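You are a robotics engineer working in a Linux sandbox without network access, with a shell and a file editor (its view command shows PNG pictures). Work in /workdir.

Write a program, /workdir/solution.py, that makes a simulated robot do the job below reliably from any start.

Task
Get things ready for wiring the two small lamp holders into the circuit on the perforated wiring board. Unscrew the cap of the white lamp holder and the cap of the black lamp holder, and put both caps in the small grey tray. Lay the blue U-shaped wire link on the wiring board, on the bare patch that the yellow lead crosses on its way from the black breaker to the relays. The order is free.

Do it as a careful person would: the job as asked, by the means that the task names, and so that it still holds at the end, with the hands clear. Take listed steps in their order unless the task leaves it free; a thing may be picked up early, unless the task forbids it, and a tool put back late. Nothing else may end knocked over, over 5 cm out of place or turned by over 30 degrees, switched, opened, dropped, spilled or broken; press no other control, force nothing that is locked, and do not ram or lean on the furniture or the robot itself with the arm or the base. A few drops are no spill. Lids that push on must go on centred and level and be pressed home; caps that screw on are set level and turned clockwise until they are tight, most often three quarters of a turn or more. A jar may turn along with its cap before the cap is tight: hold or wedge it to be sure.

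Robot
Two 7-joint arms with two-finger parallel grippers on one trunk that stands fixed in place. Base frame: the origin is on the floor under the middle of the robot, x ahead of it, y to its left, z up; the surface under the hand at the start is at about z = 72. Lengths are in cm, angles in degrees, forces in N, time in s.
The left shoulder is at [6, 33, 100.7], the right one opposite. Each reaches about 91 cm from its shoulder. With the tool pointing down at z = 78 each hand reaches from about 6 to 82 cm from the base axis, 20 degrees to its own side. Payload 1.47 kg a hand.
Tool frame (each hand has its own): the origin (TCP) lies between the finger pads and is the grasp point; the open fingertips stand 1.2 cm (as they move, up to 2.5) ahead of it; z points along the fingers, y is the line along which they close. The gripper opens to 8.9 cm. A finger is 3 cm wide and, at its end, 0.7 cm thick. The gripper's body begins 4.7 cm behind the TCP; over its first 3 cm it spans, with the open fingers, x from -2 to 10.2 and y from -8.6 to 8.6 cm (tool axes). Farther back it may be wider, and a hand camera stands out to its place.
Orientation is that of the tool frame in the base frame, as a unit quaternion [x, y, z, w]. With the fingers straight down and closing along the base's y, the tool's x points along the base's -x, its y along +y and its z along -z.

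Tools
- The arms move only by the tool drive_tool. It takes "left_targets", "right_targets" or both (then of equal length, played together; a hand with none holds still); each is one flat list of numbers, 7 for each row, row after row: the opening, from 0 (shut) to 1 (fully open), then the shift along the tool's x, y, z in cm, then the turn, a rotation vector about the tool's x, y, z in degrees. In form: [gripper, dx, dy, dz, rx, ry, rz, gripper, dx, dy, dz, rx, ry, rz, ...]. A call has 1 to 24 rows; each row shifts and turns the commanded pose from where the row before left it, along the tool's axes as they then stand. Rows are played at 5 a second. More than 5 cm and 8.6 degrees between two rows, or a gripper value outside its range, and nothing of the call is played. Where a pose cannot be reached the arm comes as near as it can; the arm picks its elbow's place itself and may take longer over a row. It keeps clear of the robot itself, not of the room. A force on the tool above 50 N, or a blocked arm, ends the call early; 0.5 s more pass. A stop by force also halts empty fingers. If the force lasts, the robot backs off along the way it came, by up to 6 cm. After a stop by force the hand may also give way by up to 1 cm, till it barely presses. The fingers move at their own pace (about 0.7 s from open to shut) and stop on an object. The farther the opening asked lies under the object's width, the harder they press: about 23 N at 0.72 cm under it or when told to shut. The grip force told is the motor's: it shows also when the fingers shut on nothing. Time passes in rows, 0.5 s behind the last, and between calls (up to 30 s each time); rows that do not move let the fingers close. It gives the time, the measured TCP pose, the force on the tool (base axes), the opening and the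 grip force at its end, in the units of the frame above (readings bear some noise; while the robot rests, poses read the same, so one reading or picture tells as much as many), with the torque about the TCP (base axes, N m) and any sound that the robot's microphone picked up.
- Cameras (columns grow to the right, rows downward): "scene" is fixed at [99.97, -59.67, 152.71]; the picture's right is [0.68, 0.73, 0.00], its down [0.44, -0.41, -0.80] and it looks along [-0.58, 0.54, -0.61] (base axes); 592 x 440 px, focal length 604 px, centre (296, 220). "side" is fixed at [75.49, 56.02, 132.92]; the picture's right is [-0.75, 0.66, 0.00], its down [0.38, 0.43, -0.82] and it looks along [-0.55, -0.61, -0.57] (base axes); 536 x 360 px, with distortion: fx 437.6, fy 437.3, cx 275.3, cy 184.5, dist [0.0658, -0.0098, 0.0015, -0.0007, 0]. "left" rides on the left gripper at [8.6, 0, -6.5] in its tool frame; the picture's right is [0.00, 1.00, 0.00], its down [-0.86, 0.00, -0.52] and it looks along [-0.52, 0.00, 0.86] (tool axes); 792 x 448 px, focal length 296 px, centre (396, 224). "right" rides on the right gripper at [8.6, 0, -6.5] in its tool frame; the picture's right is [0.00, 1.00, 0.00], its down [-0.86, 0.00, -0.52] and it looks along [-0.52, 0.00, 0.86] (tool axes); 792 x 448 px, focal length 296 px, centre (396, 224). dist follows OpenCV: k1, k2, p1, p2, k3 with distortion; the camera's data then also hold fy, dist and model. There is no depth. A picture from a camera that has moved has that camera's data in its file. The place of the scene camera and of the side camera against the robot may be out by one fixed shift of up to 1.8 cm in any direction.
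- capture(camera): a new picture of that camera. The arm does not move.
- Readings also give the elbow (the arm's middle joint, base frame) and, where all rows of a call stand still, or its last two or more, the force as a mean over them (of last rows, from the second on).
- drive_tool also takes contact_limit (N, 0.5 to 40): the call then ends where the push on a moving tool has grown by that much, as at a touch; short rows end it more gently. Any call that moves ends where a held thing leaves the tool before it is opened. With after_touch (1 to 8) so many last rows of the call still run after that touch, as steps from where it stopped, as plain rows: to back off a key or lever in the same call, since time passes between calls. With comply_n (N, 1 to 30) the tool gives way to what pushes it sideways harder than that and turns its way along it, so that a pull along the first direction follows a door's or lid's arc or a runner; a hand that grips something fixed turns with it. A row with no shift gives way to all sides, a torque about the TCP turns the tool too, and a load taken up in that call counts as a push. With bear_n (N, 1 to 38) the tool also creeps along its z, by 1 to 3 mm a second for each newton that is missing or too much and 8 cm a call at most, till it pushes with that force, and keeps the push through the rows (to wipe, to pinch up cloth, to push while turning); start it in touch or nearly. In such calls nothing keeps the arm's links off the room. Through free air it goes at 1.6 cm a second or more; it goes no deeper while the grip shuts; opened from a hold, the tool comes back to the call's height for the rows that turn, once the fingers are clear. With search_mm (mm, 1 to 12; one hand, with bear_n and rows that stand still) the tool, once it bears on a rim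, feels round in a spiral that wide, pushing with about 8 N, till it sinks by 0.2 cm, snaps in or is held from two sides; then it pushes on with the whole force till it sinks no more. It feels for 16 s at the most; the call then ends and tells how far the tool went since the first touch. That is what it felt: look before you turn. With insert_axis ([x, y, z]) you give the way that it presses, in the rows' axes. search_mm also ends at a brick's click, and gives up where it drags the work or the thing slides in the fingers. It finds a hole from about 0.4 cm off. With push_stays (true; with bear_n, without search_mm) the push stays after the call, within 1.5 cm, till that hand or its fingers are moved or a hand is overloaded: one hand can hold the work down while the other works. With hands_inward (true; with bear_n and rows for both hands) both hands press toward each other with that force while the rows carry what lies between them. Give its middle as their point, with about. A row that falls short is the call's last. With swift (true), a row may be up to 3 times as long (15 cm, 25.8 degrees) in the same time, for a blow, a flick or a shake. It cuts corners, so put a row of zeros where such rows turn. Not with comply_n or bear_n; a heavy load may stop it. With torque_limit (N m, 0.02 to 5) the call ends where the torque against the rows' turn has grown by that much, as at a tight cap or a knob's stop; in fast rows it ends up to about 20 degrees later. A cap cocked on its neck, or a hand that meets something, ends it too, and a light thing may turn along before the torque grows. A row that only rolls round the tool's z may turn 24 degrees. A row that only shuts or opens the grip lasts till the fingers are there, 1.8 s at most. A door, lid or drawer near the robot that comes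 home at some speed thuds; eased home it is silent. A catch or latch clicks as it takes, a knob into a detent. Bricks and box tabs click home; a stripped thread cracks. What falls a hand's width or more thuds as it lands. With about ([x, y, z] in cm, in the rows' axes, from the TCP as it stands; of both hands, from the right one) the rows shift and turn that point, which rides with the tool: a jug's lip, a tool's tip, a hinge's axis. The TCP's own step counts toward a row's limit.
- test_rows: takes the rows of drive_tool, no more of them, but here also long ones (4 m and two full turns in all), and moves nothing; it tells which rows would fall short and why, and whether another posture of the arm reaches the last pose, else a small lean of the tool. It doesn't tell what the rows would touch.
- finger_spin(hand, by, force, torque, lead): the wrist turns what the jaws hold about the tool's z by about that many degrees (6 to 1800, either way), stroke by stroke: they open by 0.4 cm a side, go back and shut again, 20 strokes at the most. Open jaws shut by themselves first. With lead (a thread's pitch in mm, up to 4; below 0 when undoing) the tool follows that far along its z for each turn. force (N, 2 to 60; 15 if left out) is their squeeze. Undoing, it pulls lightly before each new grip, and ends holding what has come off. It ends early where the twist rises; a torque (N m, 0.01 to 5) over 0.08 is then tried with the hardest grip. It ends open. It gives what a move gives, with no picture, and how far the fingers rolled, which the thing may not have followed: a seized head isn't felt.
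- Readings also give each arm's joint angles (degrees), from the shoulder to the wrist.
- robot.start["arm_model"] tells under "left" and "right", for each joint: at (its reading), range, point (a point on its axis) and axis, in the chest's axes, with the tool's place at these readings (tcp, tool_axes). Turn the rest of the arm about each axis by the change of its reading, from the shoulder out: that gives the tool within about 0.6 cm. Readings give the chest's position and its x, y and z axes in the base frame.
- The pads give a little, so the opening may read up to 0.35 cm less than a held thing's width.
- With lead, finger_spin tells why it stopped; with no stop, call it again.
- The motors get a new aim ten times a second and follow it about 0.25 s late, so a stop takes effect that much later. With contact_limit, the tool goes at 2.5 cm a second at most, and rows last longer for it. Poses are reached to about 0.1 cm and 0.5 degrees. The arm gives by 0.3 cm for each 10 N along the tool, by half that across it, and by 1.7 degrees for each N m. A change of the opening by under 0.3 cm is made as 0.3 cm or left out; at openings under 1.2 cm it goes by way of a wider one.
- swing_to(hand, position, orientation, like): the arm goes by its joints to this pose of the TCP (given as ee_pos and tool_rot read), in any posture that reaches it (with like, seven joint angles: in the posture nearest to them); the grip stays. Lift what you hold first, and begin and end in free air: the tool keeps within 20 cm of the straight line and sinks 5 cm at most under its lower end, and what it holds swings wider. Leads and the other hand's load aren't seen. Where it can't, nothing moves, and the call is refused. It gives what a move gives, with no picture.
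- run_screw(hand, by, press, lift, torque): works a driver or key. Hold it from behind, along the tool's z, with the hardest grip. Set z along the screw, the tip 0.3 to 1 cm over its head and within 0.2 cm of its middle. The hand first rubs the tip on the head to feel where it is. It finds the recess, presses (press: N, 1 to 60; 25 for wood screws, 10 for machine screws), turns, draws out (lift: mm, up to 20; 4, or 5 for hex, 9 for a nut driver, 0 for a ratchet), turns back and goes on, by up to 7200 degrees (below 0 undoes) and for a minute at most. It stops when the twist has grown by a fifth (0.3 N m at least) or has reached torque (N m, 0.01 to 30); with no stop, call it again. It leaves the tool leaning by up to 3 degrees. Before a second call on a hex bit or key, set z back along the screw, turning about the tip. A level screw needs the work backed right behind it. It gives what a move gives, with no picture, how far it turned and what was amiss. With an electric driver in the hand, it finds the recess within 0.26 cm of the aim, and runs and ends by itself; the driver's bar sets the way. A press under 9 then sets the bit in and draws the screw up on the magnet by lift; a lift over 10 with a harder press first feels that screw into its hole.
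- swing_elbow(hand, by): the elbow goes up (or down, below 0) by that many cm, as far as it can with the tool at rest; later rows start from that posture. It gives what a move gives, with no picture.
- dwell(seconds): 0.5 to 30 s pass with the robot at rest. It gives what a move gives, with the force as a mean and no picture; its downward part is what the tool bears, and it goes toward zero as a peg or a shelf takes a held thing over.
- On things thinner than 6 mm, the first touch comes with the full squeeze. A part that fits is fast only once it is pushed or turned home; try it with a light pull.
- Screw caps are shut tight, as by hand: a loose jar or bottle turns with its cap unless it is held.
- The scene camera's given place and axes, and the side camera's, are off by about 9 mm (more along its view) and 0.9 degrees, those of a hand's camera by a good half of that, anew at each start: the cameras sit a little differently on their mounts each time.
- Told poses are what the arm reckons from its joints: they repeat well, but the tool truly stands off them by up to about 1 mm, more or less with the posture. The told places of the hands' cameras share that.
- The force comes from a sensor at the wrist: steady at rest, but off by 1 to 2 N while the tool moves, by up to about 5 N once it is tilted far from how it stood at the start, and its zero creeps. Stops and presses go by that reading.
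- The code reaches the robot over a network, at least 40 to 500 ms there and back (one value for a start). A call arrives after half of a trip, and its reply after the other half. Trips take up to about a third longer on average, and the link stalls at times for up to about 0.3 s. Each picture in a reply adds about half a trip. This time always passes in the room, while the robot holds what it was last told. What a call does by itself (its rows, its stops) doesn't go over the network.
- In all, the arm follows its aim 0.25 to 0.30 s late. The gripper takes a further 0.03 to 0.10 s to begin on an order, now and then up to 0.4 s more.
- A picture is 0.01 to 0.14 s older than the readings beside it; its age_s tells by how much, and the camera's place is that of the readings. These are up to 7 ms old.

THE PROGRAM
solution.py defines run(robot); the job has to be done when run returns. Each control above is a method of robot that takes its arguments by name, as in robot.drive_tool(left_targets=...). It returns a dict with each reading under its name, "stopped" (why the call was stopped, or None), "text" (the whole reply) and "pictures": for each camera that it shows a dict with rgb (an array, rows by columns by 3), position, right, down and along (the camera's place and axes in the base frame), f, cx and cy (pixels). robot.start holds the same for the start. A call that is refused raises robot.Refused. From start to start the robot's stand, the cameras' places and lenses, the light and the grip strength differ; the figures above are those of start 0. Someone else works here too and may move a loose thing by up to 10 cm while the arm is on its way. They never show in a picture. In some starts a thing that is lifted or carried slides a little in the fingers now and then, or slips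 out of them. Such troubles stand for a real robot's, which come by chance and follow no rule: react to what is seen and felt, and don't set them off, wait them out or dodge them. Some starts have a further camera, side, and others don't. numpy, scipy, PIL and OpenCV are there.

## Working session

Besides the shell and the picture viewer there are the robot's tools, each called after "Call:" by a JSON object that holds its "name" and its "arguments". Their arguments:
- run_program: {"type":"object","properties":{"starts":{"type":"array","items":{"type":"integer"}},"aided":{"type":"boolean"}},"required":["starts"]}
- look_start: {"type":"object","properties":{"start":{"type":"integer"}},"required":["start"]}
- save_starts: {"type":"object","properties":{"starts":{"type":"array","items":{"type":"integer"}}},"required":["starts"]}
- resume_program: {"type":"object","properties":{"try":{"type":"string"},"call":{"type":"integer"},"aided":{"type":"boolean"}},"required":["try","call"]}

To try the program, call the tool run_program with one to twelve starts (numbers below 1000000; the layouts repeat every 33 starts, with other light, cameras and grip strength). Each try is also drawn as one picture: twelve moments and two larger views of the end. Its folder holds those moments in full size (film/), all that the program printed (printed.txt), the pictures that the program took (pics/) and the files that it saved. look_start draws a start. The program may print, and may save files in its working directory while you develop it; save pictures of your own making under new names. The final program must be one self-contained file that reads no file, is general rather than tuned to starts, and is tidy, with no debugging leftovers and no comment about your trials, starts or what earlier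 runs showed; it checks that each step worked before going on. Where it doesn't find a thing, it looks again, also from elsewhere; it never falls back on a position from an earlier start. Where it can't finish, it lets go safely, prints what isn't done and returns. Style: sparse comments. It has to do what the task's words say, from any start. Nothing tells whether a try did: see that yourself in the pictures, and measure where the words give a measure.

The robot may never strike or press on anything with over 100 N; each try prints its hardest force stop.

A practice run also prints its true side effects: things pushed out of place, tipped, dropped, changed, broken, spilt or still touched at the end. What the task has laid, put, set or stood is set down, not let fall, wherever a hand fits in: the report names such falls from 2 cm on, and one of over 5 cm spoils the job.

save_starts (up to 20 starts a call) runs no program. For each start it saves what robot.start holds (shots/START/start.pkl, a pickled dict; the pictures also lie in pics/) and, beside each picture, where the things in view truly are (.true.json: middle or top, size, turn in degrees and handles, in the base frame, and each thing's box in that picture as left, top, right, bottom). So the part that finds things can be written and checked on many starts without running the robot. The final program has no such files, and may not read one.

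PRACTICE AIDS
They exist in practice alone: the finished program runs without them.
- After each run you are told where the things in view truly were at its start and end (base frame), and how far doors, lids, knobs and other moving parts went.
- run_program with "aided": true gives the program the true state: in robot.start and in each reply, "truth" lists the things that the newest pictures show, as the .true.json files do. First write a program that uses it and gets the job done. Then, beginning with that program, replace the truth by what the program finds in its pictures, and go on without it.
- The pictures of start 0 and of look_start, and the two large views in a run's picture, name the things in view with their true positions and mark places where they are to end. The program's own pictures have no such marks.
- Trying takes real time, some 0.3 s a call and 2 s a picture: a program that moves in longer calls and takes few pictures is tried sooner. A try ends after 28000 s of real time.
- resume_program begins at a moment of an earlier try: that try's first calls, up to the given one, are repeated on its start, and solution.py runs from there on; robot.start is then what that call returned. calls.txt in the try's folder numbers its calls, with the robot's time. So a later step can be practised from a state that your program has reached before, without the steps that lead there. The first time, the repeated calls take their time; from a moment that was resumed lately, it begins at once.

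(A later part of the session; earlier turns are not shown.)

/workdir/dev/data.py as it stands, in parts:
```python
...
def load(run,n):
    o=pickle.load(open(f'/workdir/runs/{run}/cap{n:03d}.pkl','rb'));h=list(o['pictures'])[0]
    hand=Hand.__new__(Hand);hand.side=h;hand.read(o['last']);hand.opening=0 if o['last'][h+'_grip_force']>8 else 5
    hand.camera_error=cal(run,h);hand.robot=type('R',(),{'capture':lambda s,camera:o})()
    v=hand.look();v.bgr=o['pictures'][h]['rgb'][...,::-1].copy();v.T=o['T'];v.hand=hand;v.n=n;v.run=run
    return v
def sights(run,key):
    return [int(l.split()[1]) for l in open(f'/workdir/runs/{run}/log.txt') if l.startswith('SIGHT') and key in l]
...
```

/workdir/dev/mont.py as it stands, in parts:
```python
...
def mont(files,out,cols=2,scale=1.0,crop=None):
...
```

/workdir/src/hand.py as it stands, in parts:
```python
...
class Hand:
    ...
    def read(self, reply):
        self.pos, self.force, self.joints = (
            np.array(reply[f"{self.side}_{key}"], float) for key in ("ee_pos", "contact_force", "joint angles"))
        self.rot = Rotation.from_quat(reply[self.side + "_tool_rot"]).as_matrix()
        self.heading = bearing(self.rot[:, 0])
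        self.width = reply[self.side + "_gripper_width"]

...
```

```bash
cd /workdir && grep -E 'MOVED|link|^ +(21[5-9]|2[2-9][0-9]|3[0-9][0-9]|4[0-9][0-9]) right|STOP' runs/015_start17/log.txt | awk '/MOVED/{f=1} f' | grep -v -E '(99|100|103|102)\.[0-9]+\]' | cut -c1-130 | head -48; python - <<'E'
import pickle,glob
for f in sorted(glob.glob(f'/workdir/runs/015_start17/cap[234]*.pkl'))[:60]:
    o=pickle.load(open(f,'rb'));T=o['T']
    if o['last']['right_ee_pos'][2]<90: print(f[-7:-4],T['blue wire link'])
E
```

```text
STOP 217 stopped in row 10 (right hand): the held thing left the tool; the commanded pose is now th
   217 right [45.29, -7.3, 77.45] hd 72 w 0.0 F [-0.4, -0.1, 0.1] Tz 0.0 j7 -13.4
   218 right [45.27, -7.26, 77.46] hd 72 w 0.99 F [-0.4, 0.1, 0.2] Tz 0.0 j7 -13.3
   219 right [45.29, -7.24, 87.96] hd 72 w 0.99 F [-0.6, 0.2, 0.0] Tz -0.01 j7 -26.3
SIGHT 227 | blue link  | 0.99 0.23 0.75 | [0.11 0.11] [ 58.4 -21.1 175. ]
   229 right [42.78, -5.01, 88.0] hd 107 w 3.61 F [-0.2, 0.3, 0.4] Tz 0.0 j7 -78.3
   230 right [42.81, -5.1, 81.95] hd 107 w 3.61 F [-0.6, 0.1, 0.1] Tz 0.0 j7 -87.7
SIGHT 231 | blue link  | 1.0 0 0.75 | [0.01 0.06] 
   232 right [42.68, -5.06, 81.98] hd 105 w 3.61 F [-0.6, -0.2, 0.0] Tz -0.01 j7 -85.7
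   233 right [42.71, -5.02, 75.59] hd 105 w 3.61 F [-0.6, -0.1, -0.3] Tz 0.0 j7 -93.2
STOP 234 stopped in row 8 (right hand): the force on the tool changed by as much as was asked; the 
   234 right [42.69, -4.99, 74.47] hd 105 w 3.61 F [-0.4, 0.2, 0.7] Tz -0.01 j7 -94.6
   235 right [42.69, -5.02, 74.55] hd 105 w 1.56 F [-1.2, -0.3, 2.6] Tz 0.01 j7 -94.5
   236 right [42.65, -5.08, 77.37] hd 105 w 1.56 F [-0.3, 0.2, 0.0] Tz 0.0 j7 -91.3
   237 right [48.71, -10.34, 77.52] hd 90 w 1.56 F [-0.3, 0.2, -0.1] Tz 0.0 j7 -88.5
   238 right [48.68, -10.34, 77.52] hd 90 w 1.56 F [-0.5, 0.2, 0.0] Tz 0.0 j7 -88.5
   239 right [48.56, -19.97, 77.56] hd 90 w 1.56 F [-0.5, 0.1, 0.2] Tz -0.01 j7 -98.4
STOP 240 stopped in row 10 (right hand): the force on the tool changed by as much as was asked; the
   240 right [48.62, -19.95, 76.16] hd 90 w 1.56 F [-0.5, 0.0, 0.2] Tz 0.01 j7 -100.4
   241 right [48.62, -19.95, 76.16] hd 90 w 2.58 F [-0.5, 0.2, 0.2] Tz 0.0 j7 -100.4
   242 right [48.54, -19.81, 87.95] hd 90 w 2.58 F [-0.9, 0.8, 0.0] Tz 0.0 j7 -82.0
SIGHT 250 | blue link  | 0.99 0.49 0.75 | [0.1  0.11] [ 58.3 -21.  113.3]
SIGHT 434 | blue link  | 1.0 0.48 0.75 | [0.14 0.12] [ 58.3 -21.  113.5]
END blue wire link [48.6, -18.8, 73.7] 88.0 180
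END grey link tray [38.1, 12.9, 73.1] 0.0 0
211 {'name': 'blue wire link', 'centre': [32.3, 3.0, 72.1], 'size': [3.3, 1.6, 0.3], 'yaw': 0.0, 'tilt': 0, 'foot_top_z': [72.0, 72.3]}
231 {'name': 'blue wire link', 'centre': [42.3, -3.9, 72.1], 'size': [3.3, 1.6, 0.3], 'yaw': 104.0, 'tilt': 180, 'foot_top_z': [72.0, 72.3]}
```

```bash
cd /workdir && grep -E 'SIGHT.*white holder' runs/015_start13/log.txt | sed -n '5,24p'; python - <<'E'
exec(open('/workdir/dev/data.py').read())
ns=sights('015_start13','white holder')
ims=[load('015_start13',ns[6]).bgr,load('015_start13',ns[7]).bgr,load('015_start17',257).bgr,load('015_start17',315).bgr]
mont(ims,'viz/a.png',2,1.0)
E
```

```text
SIGHT 102 | white holder  | 0.53 0.08 0.62 | [ 0.11 -0.31] [ 43.  -18.4   0. ]
SIGHT 106 | white holder  | 0.52 0.15 0.62 | [ 0.23 -0.26] [52.6 43.8  0. ]
SIGHT 110 | white holder  | 0.57 0.27 0.62 | [ 0.25 -0.35] [54.2 31.1  0. ]
SIGHT 115 | white holder  | 0.4 0 0.62 | [-0.28  1.21] 
SIGHT 120 | white holder  | 0.6 0 0.62 | [ 0.11 -0.05] 
SIGHT 125 | white holder  | 0.52 0 0.62 | [ 0.03 -0.07] 
SIGHT 129 | white holder  | 0 0.07 0.62 |  [34.1  7.8  0. ]
SIGHT 134 | white holder  | 0.51 0.4 0.62 | [ 0.16 -0.2 ] [53.1 42.8  0. ]
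SIGHT 139 | white holder  | 0.6 0.14 0.62 | [ 0.14 -0.11] [ 57.3 -32.    0. ]
SIGHT 144 | white holder  | 0.37 0.09 0.62 | [-0.32  0.24] [ 42.9 -18.1   0. ]
SIGHT 148 | white holder  | 0.51 0.63 0.62 | [ 0.18 -0.26] [53.9 43.9  0. ]
SIGHT 152 | white holder  | 0 0.85 0.62 |  [53.1 41.5  0. ]
SIGHT 156 | white holder  | 0 0.53 0.62 |  [51.9 41.7  0. ]
SIGHT 161 | white holder  | 0.54 0.09 0.62 | [ 0.1  -0.33] [ 42.9 -18.2   0. ]
SIGHT 165 | white holder  | 0.48 0.79 0.62 | [ 0.08 -0.08] [53.2 41.8  0. ]
SIGHT 169 | white holder  | 0 0.59 0.62 |  [52.8 41.9  0. ]
SIGHT 174 | white holder  | 0.52 0.09 0.62 | [ 0.12 -0.33] [ 43.1 -18.9   0. ]
SIGHT 178 | white holder  | 0.48 0.82 0.62 | [ 0.12 -0.07] [53.2 41.7  0. ]
SIGHT 182 | white holder  | 0 0.65 0.62 |  [52.8 41.9  0. ]
SIGHT 192 | white holder  | 0.53 0.09 0.62 | [ 0.13 -0.32] [ 42.9 -18.2   0. ]
```

View /workdir/viz/a.png

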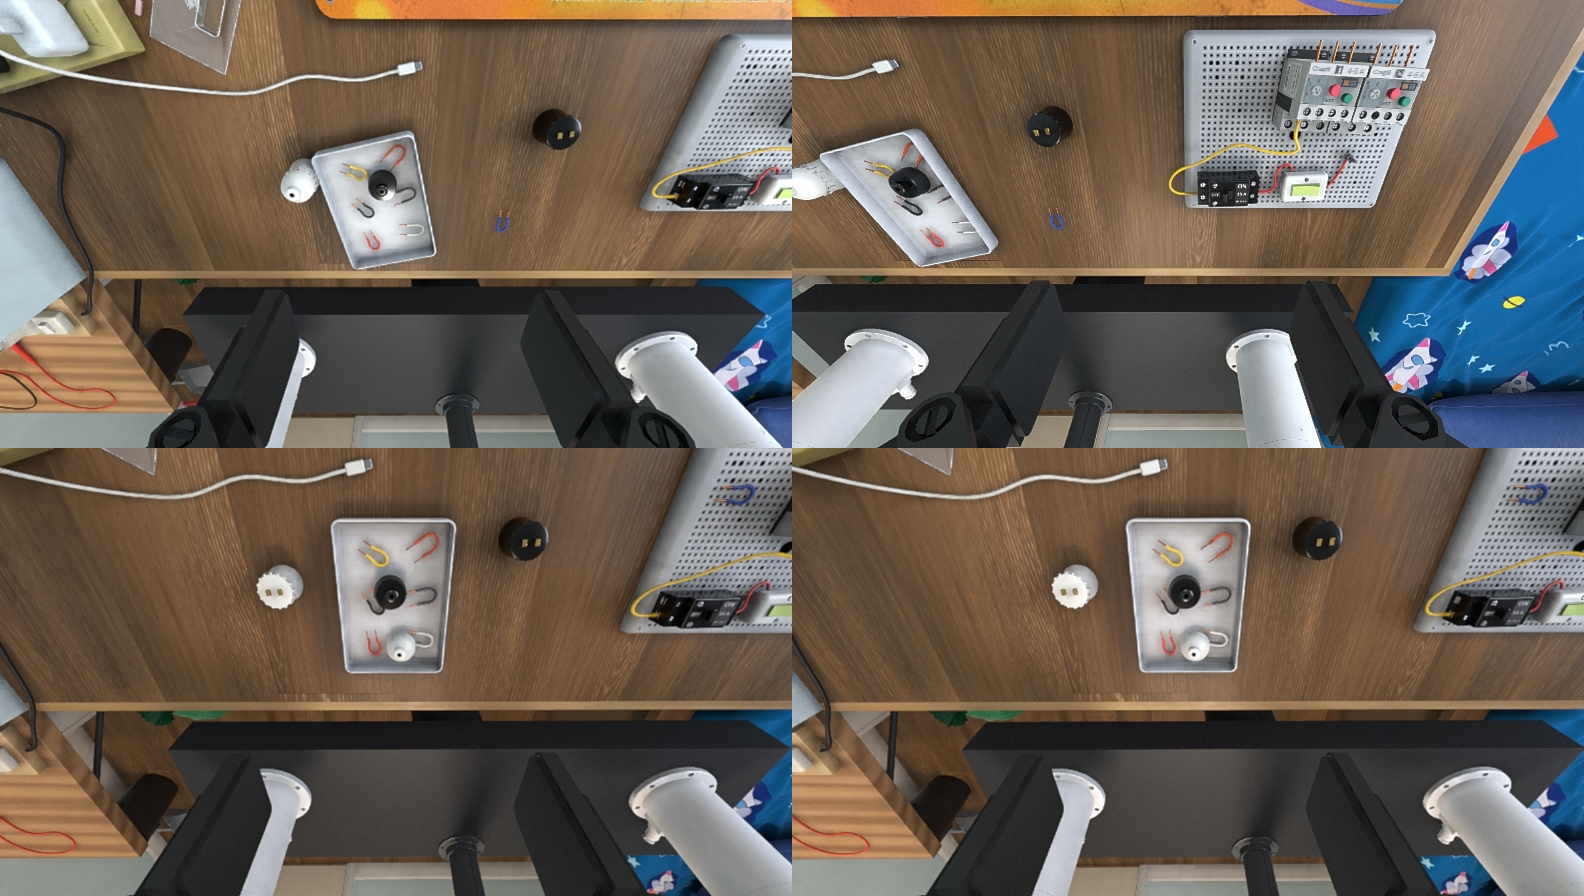

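```bash
cd /workdir && wc -l src/*.py dev/*.py dev/*.sh && cat src/base.py src/view.py
```

```text
  105 src/base.py
  132 src/find.py
  135 src/hand.py
  247 src/job.py
   95 src/view.py
   77 dev/a1.py
   31 dev/a2.py
   35 dev/a3.py
   16 dev/a4.py
   56 dev/base.py
   61 dev/cal1.py
   36 dev/cal2.py
   31 dev/data.py
   23 dev/e1.py
   18 dev/e2.py
   23 dev/e3.py
   23 dev/e4.py
   36 dev/e5.py
    6 dev/hide.py
   23 dev/kin.py
   17 dev/mont.py
    8 dev/show.py
   50 dev/spy.py
   16 dev/stat.py
   15 dev/summ.py
    8 dev/t1.py
   22 dev/t2.py
   22 dev/util.py
   10 dev/v1.py
   12 dev/v2.py
    8 dev/v3.py
   29 dev/v4.py
   10 dev/v5.py
   14 dev/v6.py
   11 dev/v7.py
   12 dev/v8.py
    2 dev/dbg.sh
    2 dev/mk.sh
 1477 total
"""Unscrews both lamp holder caps into the tray and lays the blue link on the wiring board.

Lengths are in cm, angles in degrees, forces in N. A pose is (x, y, yaw) on the desk.
A heading is the direction from the downward hand to its camera.
"""
import cv2
import numpy as np
from scipy.ndimage import map_coordinates
from scipy.optimize import minimize
from scipy.spatial.transform import Rotation


class Setback(Exception):
    pass


def wrap(angle, period=360):
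    return (angle + period / 2) % period - period / 2


def direction(angle):
    return np.array([np.cos(np.radians(angle)), np.sin(np.radians(angle))])


def bearing(vector):
    return np.degrees(np.arctan2(vector[1], vector[0]))


def apart(a, b):
    return np.hypot(a[0] - b[0], a[1] - b[1])


def ramp(value, low, high):
    return np.clip((value - low) / (high - low), 0, 1)


def turned(xy, angle):
    c, s = direction(angle)
    return np.asarray(xy) @ np.array([[c, s], [-s, c]])


def beside(pose, offset):
    return pose[:2] + turned(offset, pose[2])


def within(points, pose, half, centre=(0, 0)):
    return bool(np.all(np.abs(turned(points[..., :2] - pose[:2], -pose[2]) - centre) < half))


def placed(shape, pose):
    return np.column_stack([beside(pose, shape[:, :2]), shape[:, 2] + DESK])


def grid(centre, half, step):
    axes = [np.arange(-h, h + step / 2, step) + c for c, h in zip(centre, half)]
    return np.stack(np.meshgrid(*axes, indexing="ij"), -1)


def block(centre, half, top, step=0.4):
    return np.insert(grid(centre, half, step).reshape(-1, 2), 2, top, 1)


def rounded(half, radius, z):
    ring = direction(np.arange(7.5, 360, 15)).T
    return np.insert(np.sign(ring) * (np.array(half) - radius) + radius * ring, 2, z, 1)


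def revolved(*profile):
    return np.vstack([rounded((radius, radius), radius, z) for radius, z in profile])


# Shapes of the things, each in its own frame, with heights above the desk.
BODY = revolved((1.85, 0), (1.9, 3.5))
CAP = revolved((1.72, 0), (1.72, 1.5), (0.68, 2.7))
HOLDER = np.vstack([BODY, CAP + [0, 0, 3.5]])
LINK = np.array([(x, side * y) for side in (1, -1) for x, y in (
    (-1.5, 0.1), (-1.4, 0.35), (-1.2, 0.53), (-0.9, 0.63), (-0.55, 0.66), (-0.2, 0.6), (0.15, 0.54), (0.5, 0.52))])
TRAY = np.vstack([rounded((8.3, 5.8), 1, 0), rounded((8.5, 6), 1, 2.2)])
TRAY_HALF, TRAY_FLOOR = (8.2, 5.7), 0.4
TRAY_WALLS = np.vstack([block((0, side * 5.9), (8.4, 0), 2.2) for side in (1, -1)]
                       + [block((side * 8.4, 0), (0, 5.9), 2.2) for side in (1, -1)])
BOARD = np.vstack([rounded((9.7, 12.25), 1.2, 0), rounded((9.7, 12.25), 1.2, 0.6), rounded((8.9, 11.4), 1, 1.6)])
BOARD_HALF, BOARD_TOP = (9.4, 12.0), 1.6
LEAD = np.array([(-6.6, 12.6, 2.6), (-5.2, 13.9, 2.8), (-3.3, 12.3, 3.2), (-2.3, 10.5, 3.6), (-1.3, 8.7, 4.0),
                 (0.4, 6.5, 5.2), (0.3, 4.0, 6.4), (0.2, 1.5, 7.6)])
BOARD_PARTS = np.vstack([block((0, 0), BOARD_HALF, BOARD_TOP), block((-6, 7.6), (2, 3.4), 5.0),
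                         block((-5.9, -1.7), (1.8, 2.6), 3.6), block((4.1, -1.8), (4.2, 4.8), 9.4), LEAD])
PATCH_CENTRE, PATCH_HALF = (2.5, 7.0), (4.2, 3.2)

DESK = 72.0
WORK_AREA = (42.0, 0.0), (18.0, 48.0)
LOOKOUTS = (42, 12), (42, -20), (38, 30), (38, -4), (38, -36), (52, 22), (52, -10)
FULL_OPENING = 8.9
TRAVEL_Z, SURVEY_Z = 88.0, 100.0
ON_HOLDER_Z = DESK + 6.65
COLOURS = "black", "white"
STANDING = "tray", "board", "black holder", "white holder"
CAP_WIDTHS = 3.0, 3.9

# Ways to grasp: offset from the thing, turn against it, opening, drawback.
CAP_GRASPS = [((0, 0), turn, opening, abs(turn) / 600 + (6.5 - opening) / 5)
              for turn in range(-90, 91, 15) for opening in (6.5, 5.0)]
LINK_GRASPS = [((shift - 0.3, 0), turn, opening, 0.2 * abs(shift) + (3.6 - opening) / 3)
               for shift in (0, -1, 1) for turn in (0, 180) for opening in (3.6, 2.6)]
LINK_GRASPS += [((0, 0), turn, 4.6, 1.0) for turn in (90, -90)]


def sample(field, pixels):
    return map_coordinates(field, np.moveaxis(pixels[..., ::-1], -1, 0), order=1, cval=np.nan)


def seen_mean(values, least=0.5):
    seen = np.isfinite(values)
    return values[seen].sum() / max(seen.sum(), least * len(values))


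def climb(score, start, steps):
    start = np.array(start, float)
    simplex = np.vstack([np.zeros(len(steps)), np.eye(len(steps))])
    best = minimize(lambda v: -score(start + v * steps), simplex[0], method="Nelder-Mead",
                    options=dict(initial_simplex=simplex, xatol=0.04, fatol=1e-3))
    return -best.fun, start + best.x * steps


class View:
    def __init__(self, picture, shift=np.zeros(3), turn=np.zeros(3)):
        axes = np.column_stack([picture["right"], picture["down"], picture["along"]])
        self.axes = Rotation.from_rotvec(turn, degrees=True).as_matrix() @ axes
        self.pos = np.array(picture["position"], float) + shift
        self.focal = picture["f"]
        self.centre = np.array([picture["cx"], picture["cy"]]) - 0.5
        self.logs = np.log(cv2.GaussianBlur(picture["rgb"].astype(np.float32), (0, 0), 0.7) + 10)

    def project(self, points):
        local = (points - self.pos) @ self.axes
        return self.focal * local[..., :2] / np.maximum(local[..., 2:], 0.1) + self.centre

    def hull(self, points):
        return cv2.convexHull(self.project(points).astype(np.float32))[:, 0]

    def hide(self, points):
        mask = np.zeros(self.logs.shape[:2], np.uint8)
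        cv2.fillConvexPoly(mask, np.int32(self.hull(points)), 1)
        self.logs[mask > 0] = np.nan

    def plan(self, field, xy, z):
        return sample(field, self.project(np.insert(xy, 2, z, -1)))

    def cue(self, colour):
        """A field that rises towards the colour, and a soft mask of that colour."""
        red, green, blue = np.moveaxis(self.logs, 2, 0)
        greenness = 2 * green - red - blue
        if colour == "blue":
            return blue - red, ramp(blue - np.maximum(red, green - 0.1), 0.15, 0.45)
        if colour == "yellow":
            return green - blue, ramp(greenness, 0.15, 0.35) * (red > green - 0.05)
        wooden = (red - blue > 0.2) & (red - blue < 1.0) & (red - green > 0.1) & (green - blue > 0.03)
        wood_red, _, wood_blue = np.median(self.logs[wooden], 0) if wooden.any() else np.zeros(3)
        if colour == "black":
            return 1.2 * blue - 2.2 * red, ramp(wood_red - np.maximum(red, blue), 0.3, 0.7)
        cooler = (wood_red - wood_blue) - (red - blue)
        neutral = ramp(cooler, 0.28, 0.42) * ramp(cooler, 0.95, 0.75) * ramp(abs(greenness), 0.3, 0.2)
        return 2 * blue - red, neutral * ramp(blue - wood_blue, 0.3, 0.55)


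def tip_reach(width):
    return np.sqrt(5.5 ** 2 - (width / 2 - 0.85) ** 2) - 2.98


def calibrate(picture, pos, rot, width):
    """The hand camera's mounting error (shift and turn, tool axes), from the outline of the fingers."""
    y, tip = width / 2, tip_reach(width)
    edges = [((1.42, y + 0.15, tip), (1.42, y + 0.5, tip), (0, 0, 1), 4),
             ((1.1, y, tip), (-1.0, y, tip), (0, 0, 1), 10),
             ((-1.52, y, tip - 0.5), (-1.52, y, tip - 3), (-1, 0, 0), 10),
             ((1.55, y + 0.65, tip - 0.3), (1.55, y + 0.65, tip - 1.1), (0, 1, 0), 6)]
    rim = np.array([[p, p + np.subtract(b, a) / 100, p + np.divide(out, 100)]
                    for a, b, out, count in edges for p in np.linspace(a, b, count)])
    rim = np.vstack([rim, rim * [1, -1, 1]]) @ rot.T + pos
    view = View(picture)
    at, along, out = np.moveaxis(view.project(rim), 1, 0)
    normal = (along - at)[:, ::-1] * [1, -1]
    normal *= (np.sign(np.sum((out - at) * normal, 1)) / np.linalg.norm(normal, axis=1))[:, None]
    light = view.logs.max(2)

    def contrast(points, field, gap):
        pixels = view.project(points)
        step = sample(field, pixels + gap * normal) - sample(field, pixels - gap * normal)
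        return np.tanh(np.nan_to_num(step) / 0.6).mean(-1)

    def score(error):
        turn = Rotation.from_rotvec(error[3:], degrees=True).as_matrix()
        points = (rim[:, 0] - view.pos - error[:3]) @ turn + view.pos
        return contrast(points, light, 1) - 0.02 * np.sum(error[3:] ** 2)

    shifts = grid((0, 0, 0), (1.5, 1.5, 1.8), 0.12).reshape(-1, 1, 3)
    coarse = shifts[contrast(rim[:, 0] - shifts, cv2.GaussianBlur(light, (0, 0), 2), 3).argmax(), 0]
    quality, error = climb(score, [*coarse, 0, 0, 0], np.array([0.06] * 3 + [0.3] * 3))
    LOG('calibration', quality, error)
    return error.reshape(2, 3) @ rot
```

```bash
cd /workdir && cat src/find.py src/hand.py
```

```text
def outline(view, points, count=72):
    hull = view.hull(points)
    loop = np.vstack([hull, hull[:1]])
    length = np.r_[0, np.cumsum(np.linalg.norm(np.diff(loop, axis=0), axis=1))]
    at = np.linspace(0, length[-1], count, endpoint=False)
    rim = np.column_stack([np.interp(at, length, loop[:, k]) for k in (0, 1)])
    along = np.roll(rim, -1, 0) - np.roll(rim, 1, 0)
    return rim, along[:, ::-1] * [1, -1] / (np.linalg.norm(along, axis=1, keepdims=True) + 1e-6)


def fit_outline(view, cue, shape, pose, turns):
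    """Moves a shape's outline onto the edges in the picture. A fit is (score from 0 to 1, pose)."""
    field, mask = cue
    per_cm = view.focal / np.linalg.norm(view.pos - [*pose[:2], DESK])

    def contrast(values, gap):
        rim, out = outline(view, placed(shape, np.r_[values, 0]))
        step = sample(field, rim - gap * out) - sample(field, rim + gap * out)
        return seen_mean(np.tanh(step / 0.45), 0.6)

    values, steps = pose[:2 + turns], np.array([0.5, 0.5, 3])[:2 + turns]
    for gap, scale in ((0.8 * per_cm, 1), (0.3 * per_cm, 0.4), (1.3, 0.15)):
        _, values = climb(lambda v: contrast(v, gap), values, steps * scale)
    pose = np.r_[values, 0][:3]
    rim, out = outline(view, placed(shape, pose))
    inside = seen_mean(sample(mask, rim - 0.5 * per_cm * out), 0.1)
    outside = seen_mean(1 - sample(mask, rim + 0.8 * per_cm * out), 0.1)
    return max(contrast(values, max(2, 0.2 * per_cm)), 0) * ramp(inside, 0.1, 0.65) * outside, pose


def peaks(view, mask, z, half, margin, angles, area, count):
    """Poses where the mask fills the edge of a rectangle and not its surroundings."""
    xy = grid(area[0], np.add(area[1], max(half) + 4), 0.5)
    plan = np.nan_to_num(view.plan(mask, xy, z) - 0.5)
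    offsets = grid((0, 0), [np.ceil(np.hypot(*half) + margin + 2)] * 2, 0.5)
    replies = []
    for angle in angles:
        edge = (np.abs(turned(offsets, -angle)) - half).max(-1)
        inner, outer = (edge < 0) & (edge > -2), (edge > margin) & (edge < margin + 1.5)
        replies.append(cv2.filter2D(plan, -1, inner / inner.sum() - outer / outer.sum()))
    reply, best = np.max(replies, 0), np.argmax(replies, 0)
    reply[(np.abs(xy - area[0]) > area[1]).any(-1)] = 0
    for _ in range(count):
        at = np.unravel_index(reply.argmax(), reply.shape)
        if reply[at] < 0.15:
            return
        yield np.array([*xy[at], angles[best[at]]])
        reply[np.linalg.norm(xy - xy[at], axis=-1) < 2.5] = 0


def find_box(view, shape):
    cue, (*half, top) = view.cue("white"), shape.max(0)
    return [fit_outline(view, cue, shape, pose, True)
            for pose in peaks(view, cue[1], DESK + top / 2, half, 0.7, range(-90, 90, 5), WORK_AREA, 3)]


def find_board(view):
    """Board outlines, turned so that the yellow lead runs where it belongs."""
    yellow = view.cue("yellow")[1]
    fits = []
    for score, pose in find_box(view, BOARD):
        for turn in (0, 180):
            pixels = view.project(placed(LEAD, pose + [0, 0, turn])[:, None] + block((0, 0), (1.2, 1.2), 0, 0.1))
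            share = np.nan_to_num(sample(yellow, pixels)).mean(1)
            if np.sum((share > 0.015) & (share < 0.4)) >= 3:
                fits.append((score, pose + [0, 0, turn]))
    return fits


def find_round(view, colour, shape, area=WORK_AREA):
    cue, height = view.cue(colour), DESK + (shape[:, 2].min() + shape[:, 2].max()) / 2
    return [fit_outline(view, cue, shape, pose, False)
            for pose in peaks(view, cue[1], height, (1.6, 1.6), 1.5, [0], area, 8)]


def body_at(view, colour, pose):
    """Whether a bare holder's top shows at the pose, judged by the half that its yaw points to."""
    half = beside(pose, grid((0.8, 0), (0.5, 1.0), 0.1).reshape(-1, 2))
    LOG('BODY', colour, seen_mean(view.plan(view.cue(colour)[1], half, DESK + BODY[:, 2].max())))
    return seen_mean(view.plan(view.cue(colour)[1], half, DESK + BODY[:, 2].max())) > 0.45


def find_cap_in_tray(view, colour, tray):
    if colour == "black":
        fits = find_round(view, colour, CAP + [0, 0, TRAY_FLOOR], (tray[:2], (7, 7)))
        return [fit for fit in fits if within(fit[1], tray, (7.5, 5))]
    # white on light grey shows best by the dark hole in its top
    spots = beside(tray, grid((0, 0), (7.2, 4.7), 0.08).reshape(-1, 2))
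    light, top = view.logs.mean(2), DESK + TRAY_FLOOR + CAP[:, 2].max()
    middle = view.plan(light, spots, top)
    around = view.plan(light, spots[:, None] + revolved((0.55, 0), (0.8, 0), (1.1, 0))[:, :2], top).min(1)
    depth = np.nan_to_num(around - middle) * (around > np.nanmedian(middle) - 0.4)
    return [(min(depth.max(), 1), np.array([*spots[depth.argmax()], 0]))]


def find_link(view, floor):
    mask = view.cue("blue")[1]
    xy = grid(*WORK_AREA, 0.12)
    _, _, stats, middles = cv2.connectedComponentsWithStats(np.uint8(view.plan(mask, xy, DESK) > 0.4))
    around = np.vstack([LINK * [1, 0] + [0.6, 0], (LINK + [0.6, 0]) * 1.9 - [0.6, 0]])
    fits = []
    for (*_, width, height, area), middle in zip(stats, middles):
        if not (25 < area < 400 and 10 < max(width, height) < 45):
            continue
        spot = on_desk = xy[0, 0] + 0.12 * middle[::-1]
        for _ in range(2):
            z = floor(spot) + 0.15
            spot = on_desk + (view.pos[:2] - on_desk) * (z - DESK) / (view.pos[2] - DESK)

        def score(pose):
            on, off = (view.plan(mask, beside(pose, points), z) for points in (LINK, around))
            return seen_mean(on, 0.8) - seen_mean(off)

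        start = max((np.r_[spot + 0.6 * direction(angle), angle] for angle in range(0, 360, 15)), key=score)
        fits.append(climb(score, start, np.array([0.15, 0.15, 8])))
    return fits


def free_spot(view, tray, caps):
    """The emptiest place for a cap along the middle of the tray, in the tray's frame."""
    offsets = grid((0, 0), (7.6, 4.0), 0.1)
    xy = beside(tray, offsets)
    plan = np.nan_to_num(np.dstack([view.plan(layer, xy, DESK + TRAY_FLOOR) for layer in np.moveaxis(view.logs, 2, 0)]))
    clutter = np.abs(plan - np.median(plan, (0, 1))).max(2)
    disc = cv2.getStructuringElement(cv2.MORPH_ELLIPSE, (37, 37))
    cost = cv2.filter2D(ramp(clutter, 0.15, 0.4), -1, disc / disc.sum()) + 0.002 * np.linalg.norm(offsets, axis=2)
    for cap in caps:
        cost += ramp(np.abs(turned(xy - cap[:2], -tray[2])[..., 0]), 4.8, 0)
    cost[(np.abs(offsets) > (5.3, 1.1)).any(2)] = np.inf
    return offsets.reshape(-1, 2)[cost.argmin()]


def upright(heading):
    c, s = direction(heading)
    return np.array([[c, s, 0], [s, -c, 0], [0, 0, -1]])


def clearance(obstacles, xy, tip_z, heading, opening):
    """Room between the obstacles and a downward hand, up to 1 cm."""
    half = opening / 2
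    parts = ((0.2, 1.5, half + 0.65), (0.8, 1.7, half + 1.4), (2.8, 2.0, half + 2.3), (4.8, 2.0, half + 3.5),
             (6.5, 11.3, 5.6 + 0.72 * half))
    ahead, aside = turned(obstacles[:, :2] - xy, -heading).T
    room = 1.0
    for height, front, side in parts:
        gap = np.maximum.reduce([ahead - front, -ahead - min(front, 2.2), np.abs(aside) - side])
        room = gap[obstacles[:, 2] > tip_z + height].min(initial=room)
    return room


class Hand:
    def __init__(self, robot, side):
        self.robot, self.side = robot, side
        self.sign = 1 if side == "left" else -1
        self.shoulder = np.array([6.0, 33.0 * self.sign])
        self.opening = FULL_OPENING
        self.read(robot.start)
        self.camera_error = calibrate(robot.start["pictures"][side], self.pos, self.rot, self.width)

    def read(self, reply):
        self.pos, self.force, self.joints = (
            np.array(reply[f"{self.side}_{key}"], float) for key in ("ee_pos", "contact_force", "joint angles"))
        self.rot = Rotation.from_quat(reply[self.side + "_tool_rot"]).as_matrix()
        self.heading = bearing(self.rot[:, 0])
        self.width = reply[self.side + "_gripper_width"]

    @property
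    def holding(self):
        return self.opening == 0 and self.width > 0.5

    def look(self):
        view = View(self.robot.capture(camera=self.side)["pictures"][self.side], *self.camera_error @ self.rot.T)
        finger = np.array([(x, self.width / 2 + y, tip_reach(self.width) - back) for x in (-1.8, 1.8)
                           for back, outer in ((-0.15, 0.9), (1.0, 1.6), (3.3, 2.3), (4.8, 2.9)) for y in (-0.2, outer)])
        for side in (1, -1):
            view.hide(finger * [1, side, 1] @ self.rot.T + self.pos)
        if self.holding:
            view.hide(revolved((2, -3.3), (2, 0)) + self.pos)
        return view

    def drive(self, rows, **options):
        for first in range(0, len(rows), 24):
            flat = [float(v) for row in rows[first:first + 24] for v in (self.opening / FULL_OPENING, *row)]
            reply = self.robot.drive_tool(**{self.side + "_targets": flat}, **options)
            self.read(reply)
            if reply["stopped"]:
                raise Setback(reply["stopped"])

    def swing(self, xy):
        return wrap(bearing(xy[:2] - self.shoulder) - bearing(self.pos[:2] - self.shoulder))

    def wrist_at(self, xy, heading):
        """About where the last joint would stand at that place and heading."""
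        return wrap(self.joints[6] + self.sign * (heading - self.heading - self.swing(xy)))

    def turn_to(self, xy, heading):
        """The turn to that heading which keeps the last joint within its range."""
        return self.sign * (self.wrist_at(xy, heading) - self.joints[6]) + self.swing(xy)

    def move(self, pos, heading=None, step=4.0, **options):
        pos = np.array(pos, float)
        turn = 0.0 if heading is None else self.turn_to(pos, heading)
        count = int(max(np.linalg.norm(pos - self.pos) / step, abs(turn) / 7.5)) + 1
        rows, rot = [], self.rot
        for i in range(1, count + 1):
            new = upright(self.heading + turn * i / count)
            rows.append([*rot.T @ (pos - self.pos) / count, *Rotation.from_matrix(rot.T @ new).as_rotvec(degrees=True)])
            rot = new
        self.drive(rows, **options)

    def to_height(self, z, **options):
        self.move([*self.pos[:2], z], **options)

    def travel(self, xy, z, heading=0.0):
        if apart(self.pos, xy) > 1.2 or abs(wrap(heading - self.heading)) > 20:
            if self.pos[2] < TRAVEL_Z - 1:
                self.to_height(TRAVEL_Z)
            self.move([*xy[:2], max(z, TRAVEL_Z)], heading)
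        self.move([*xy[:2], z], heading)
        if np.linalg.norm(self.pos - [*xy[:2], z]) > 1.5:
            raise Setback(f"the {self.side} hand fell short")

    def park(self):
        self.travel(np.array([30.0, 38.0 * self.sign]), 103.0)

    def roll(self, angle, step=20):
        count = int(abs(angle) / step) + 1
        self.drive([[0, 0, 0, 0, 0, -angle / count]] * count)

    def grip(self, opening):
        self.opening = opening
        self.drive([[0] * 6] * 2)

    def grasp(self, narrowest, widest):
        self.grip(0)
        if not narrowest < self.width < widest:
            raise Setback(f"the fingers closed to {self.width} cm")

    def lower_to_touch(self, lowest):
        try:
            self.to_height(lowest, step=0.2, contact_limit=2.5)
        except Setback:
            return
        raise Setback("nothing was felt under the hand")

    def press(self, push, zero):
        """Bears down with that force and takes out any sideways strain."""
        reach = self.pos[:2] - self.shoulder
        give = (np.linalg.norm(reach) / 205) ** 2
        for _ in range(5):
            force = self.force - zero
            missing = push - force[2]
            if abs(missing) < 2 and np.hypot(*force[:2]) < 1.5:
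                break
            shift = np.array([*(0.05 * force[:2] - 0.025 * missing * direction(bearing(reach))), -give * missing])
            self.drive([[*self.rot.T @ shift / 3, 0, 0, 0]] * 3 + [[0] * 6])

    def let_go(self):
        """Sets down whatever is held, opens a little and draws back upwards."""
        if self.holding:
            self.lower_to_touch(DESK + 2)
        if self.opening == 0:
            self.grip(self.width + 1.0)
        if self.pos[2] < TRAVEL_Z - 1:
            self.to_height(TRAVEL_Z, step=3)
```

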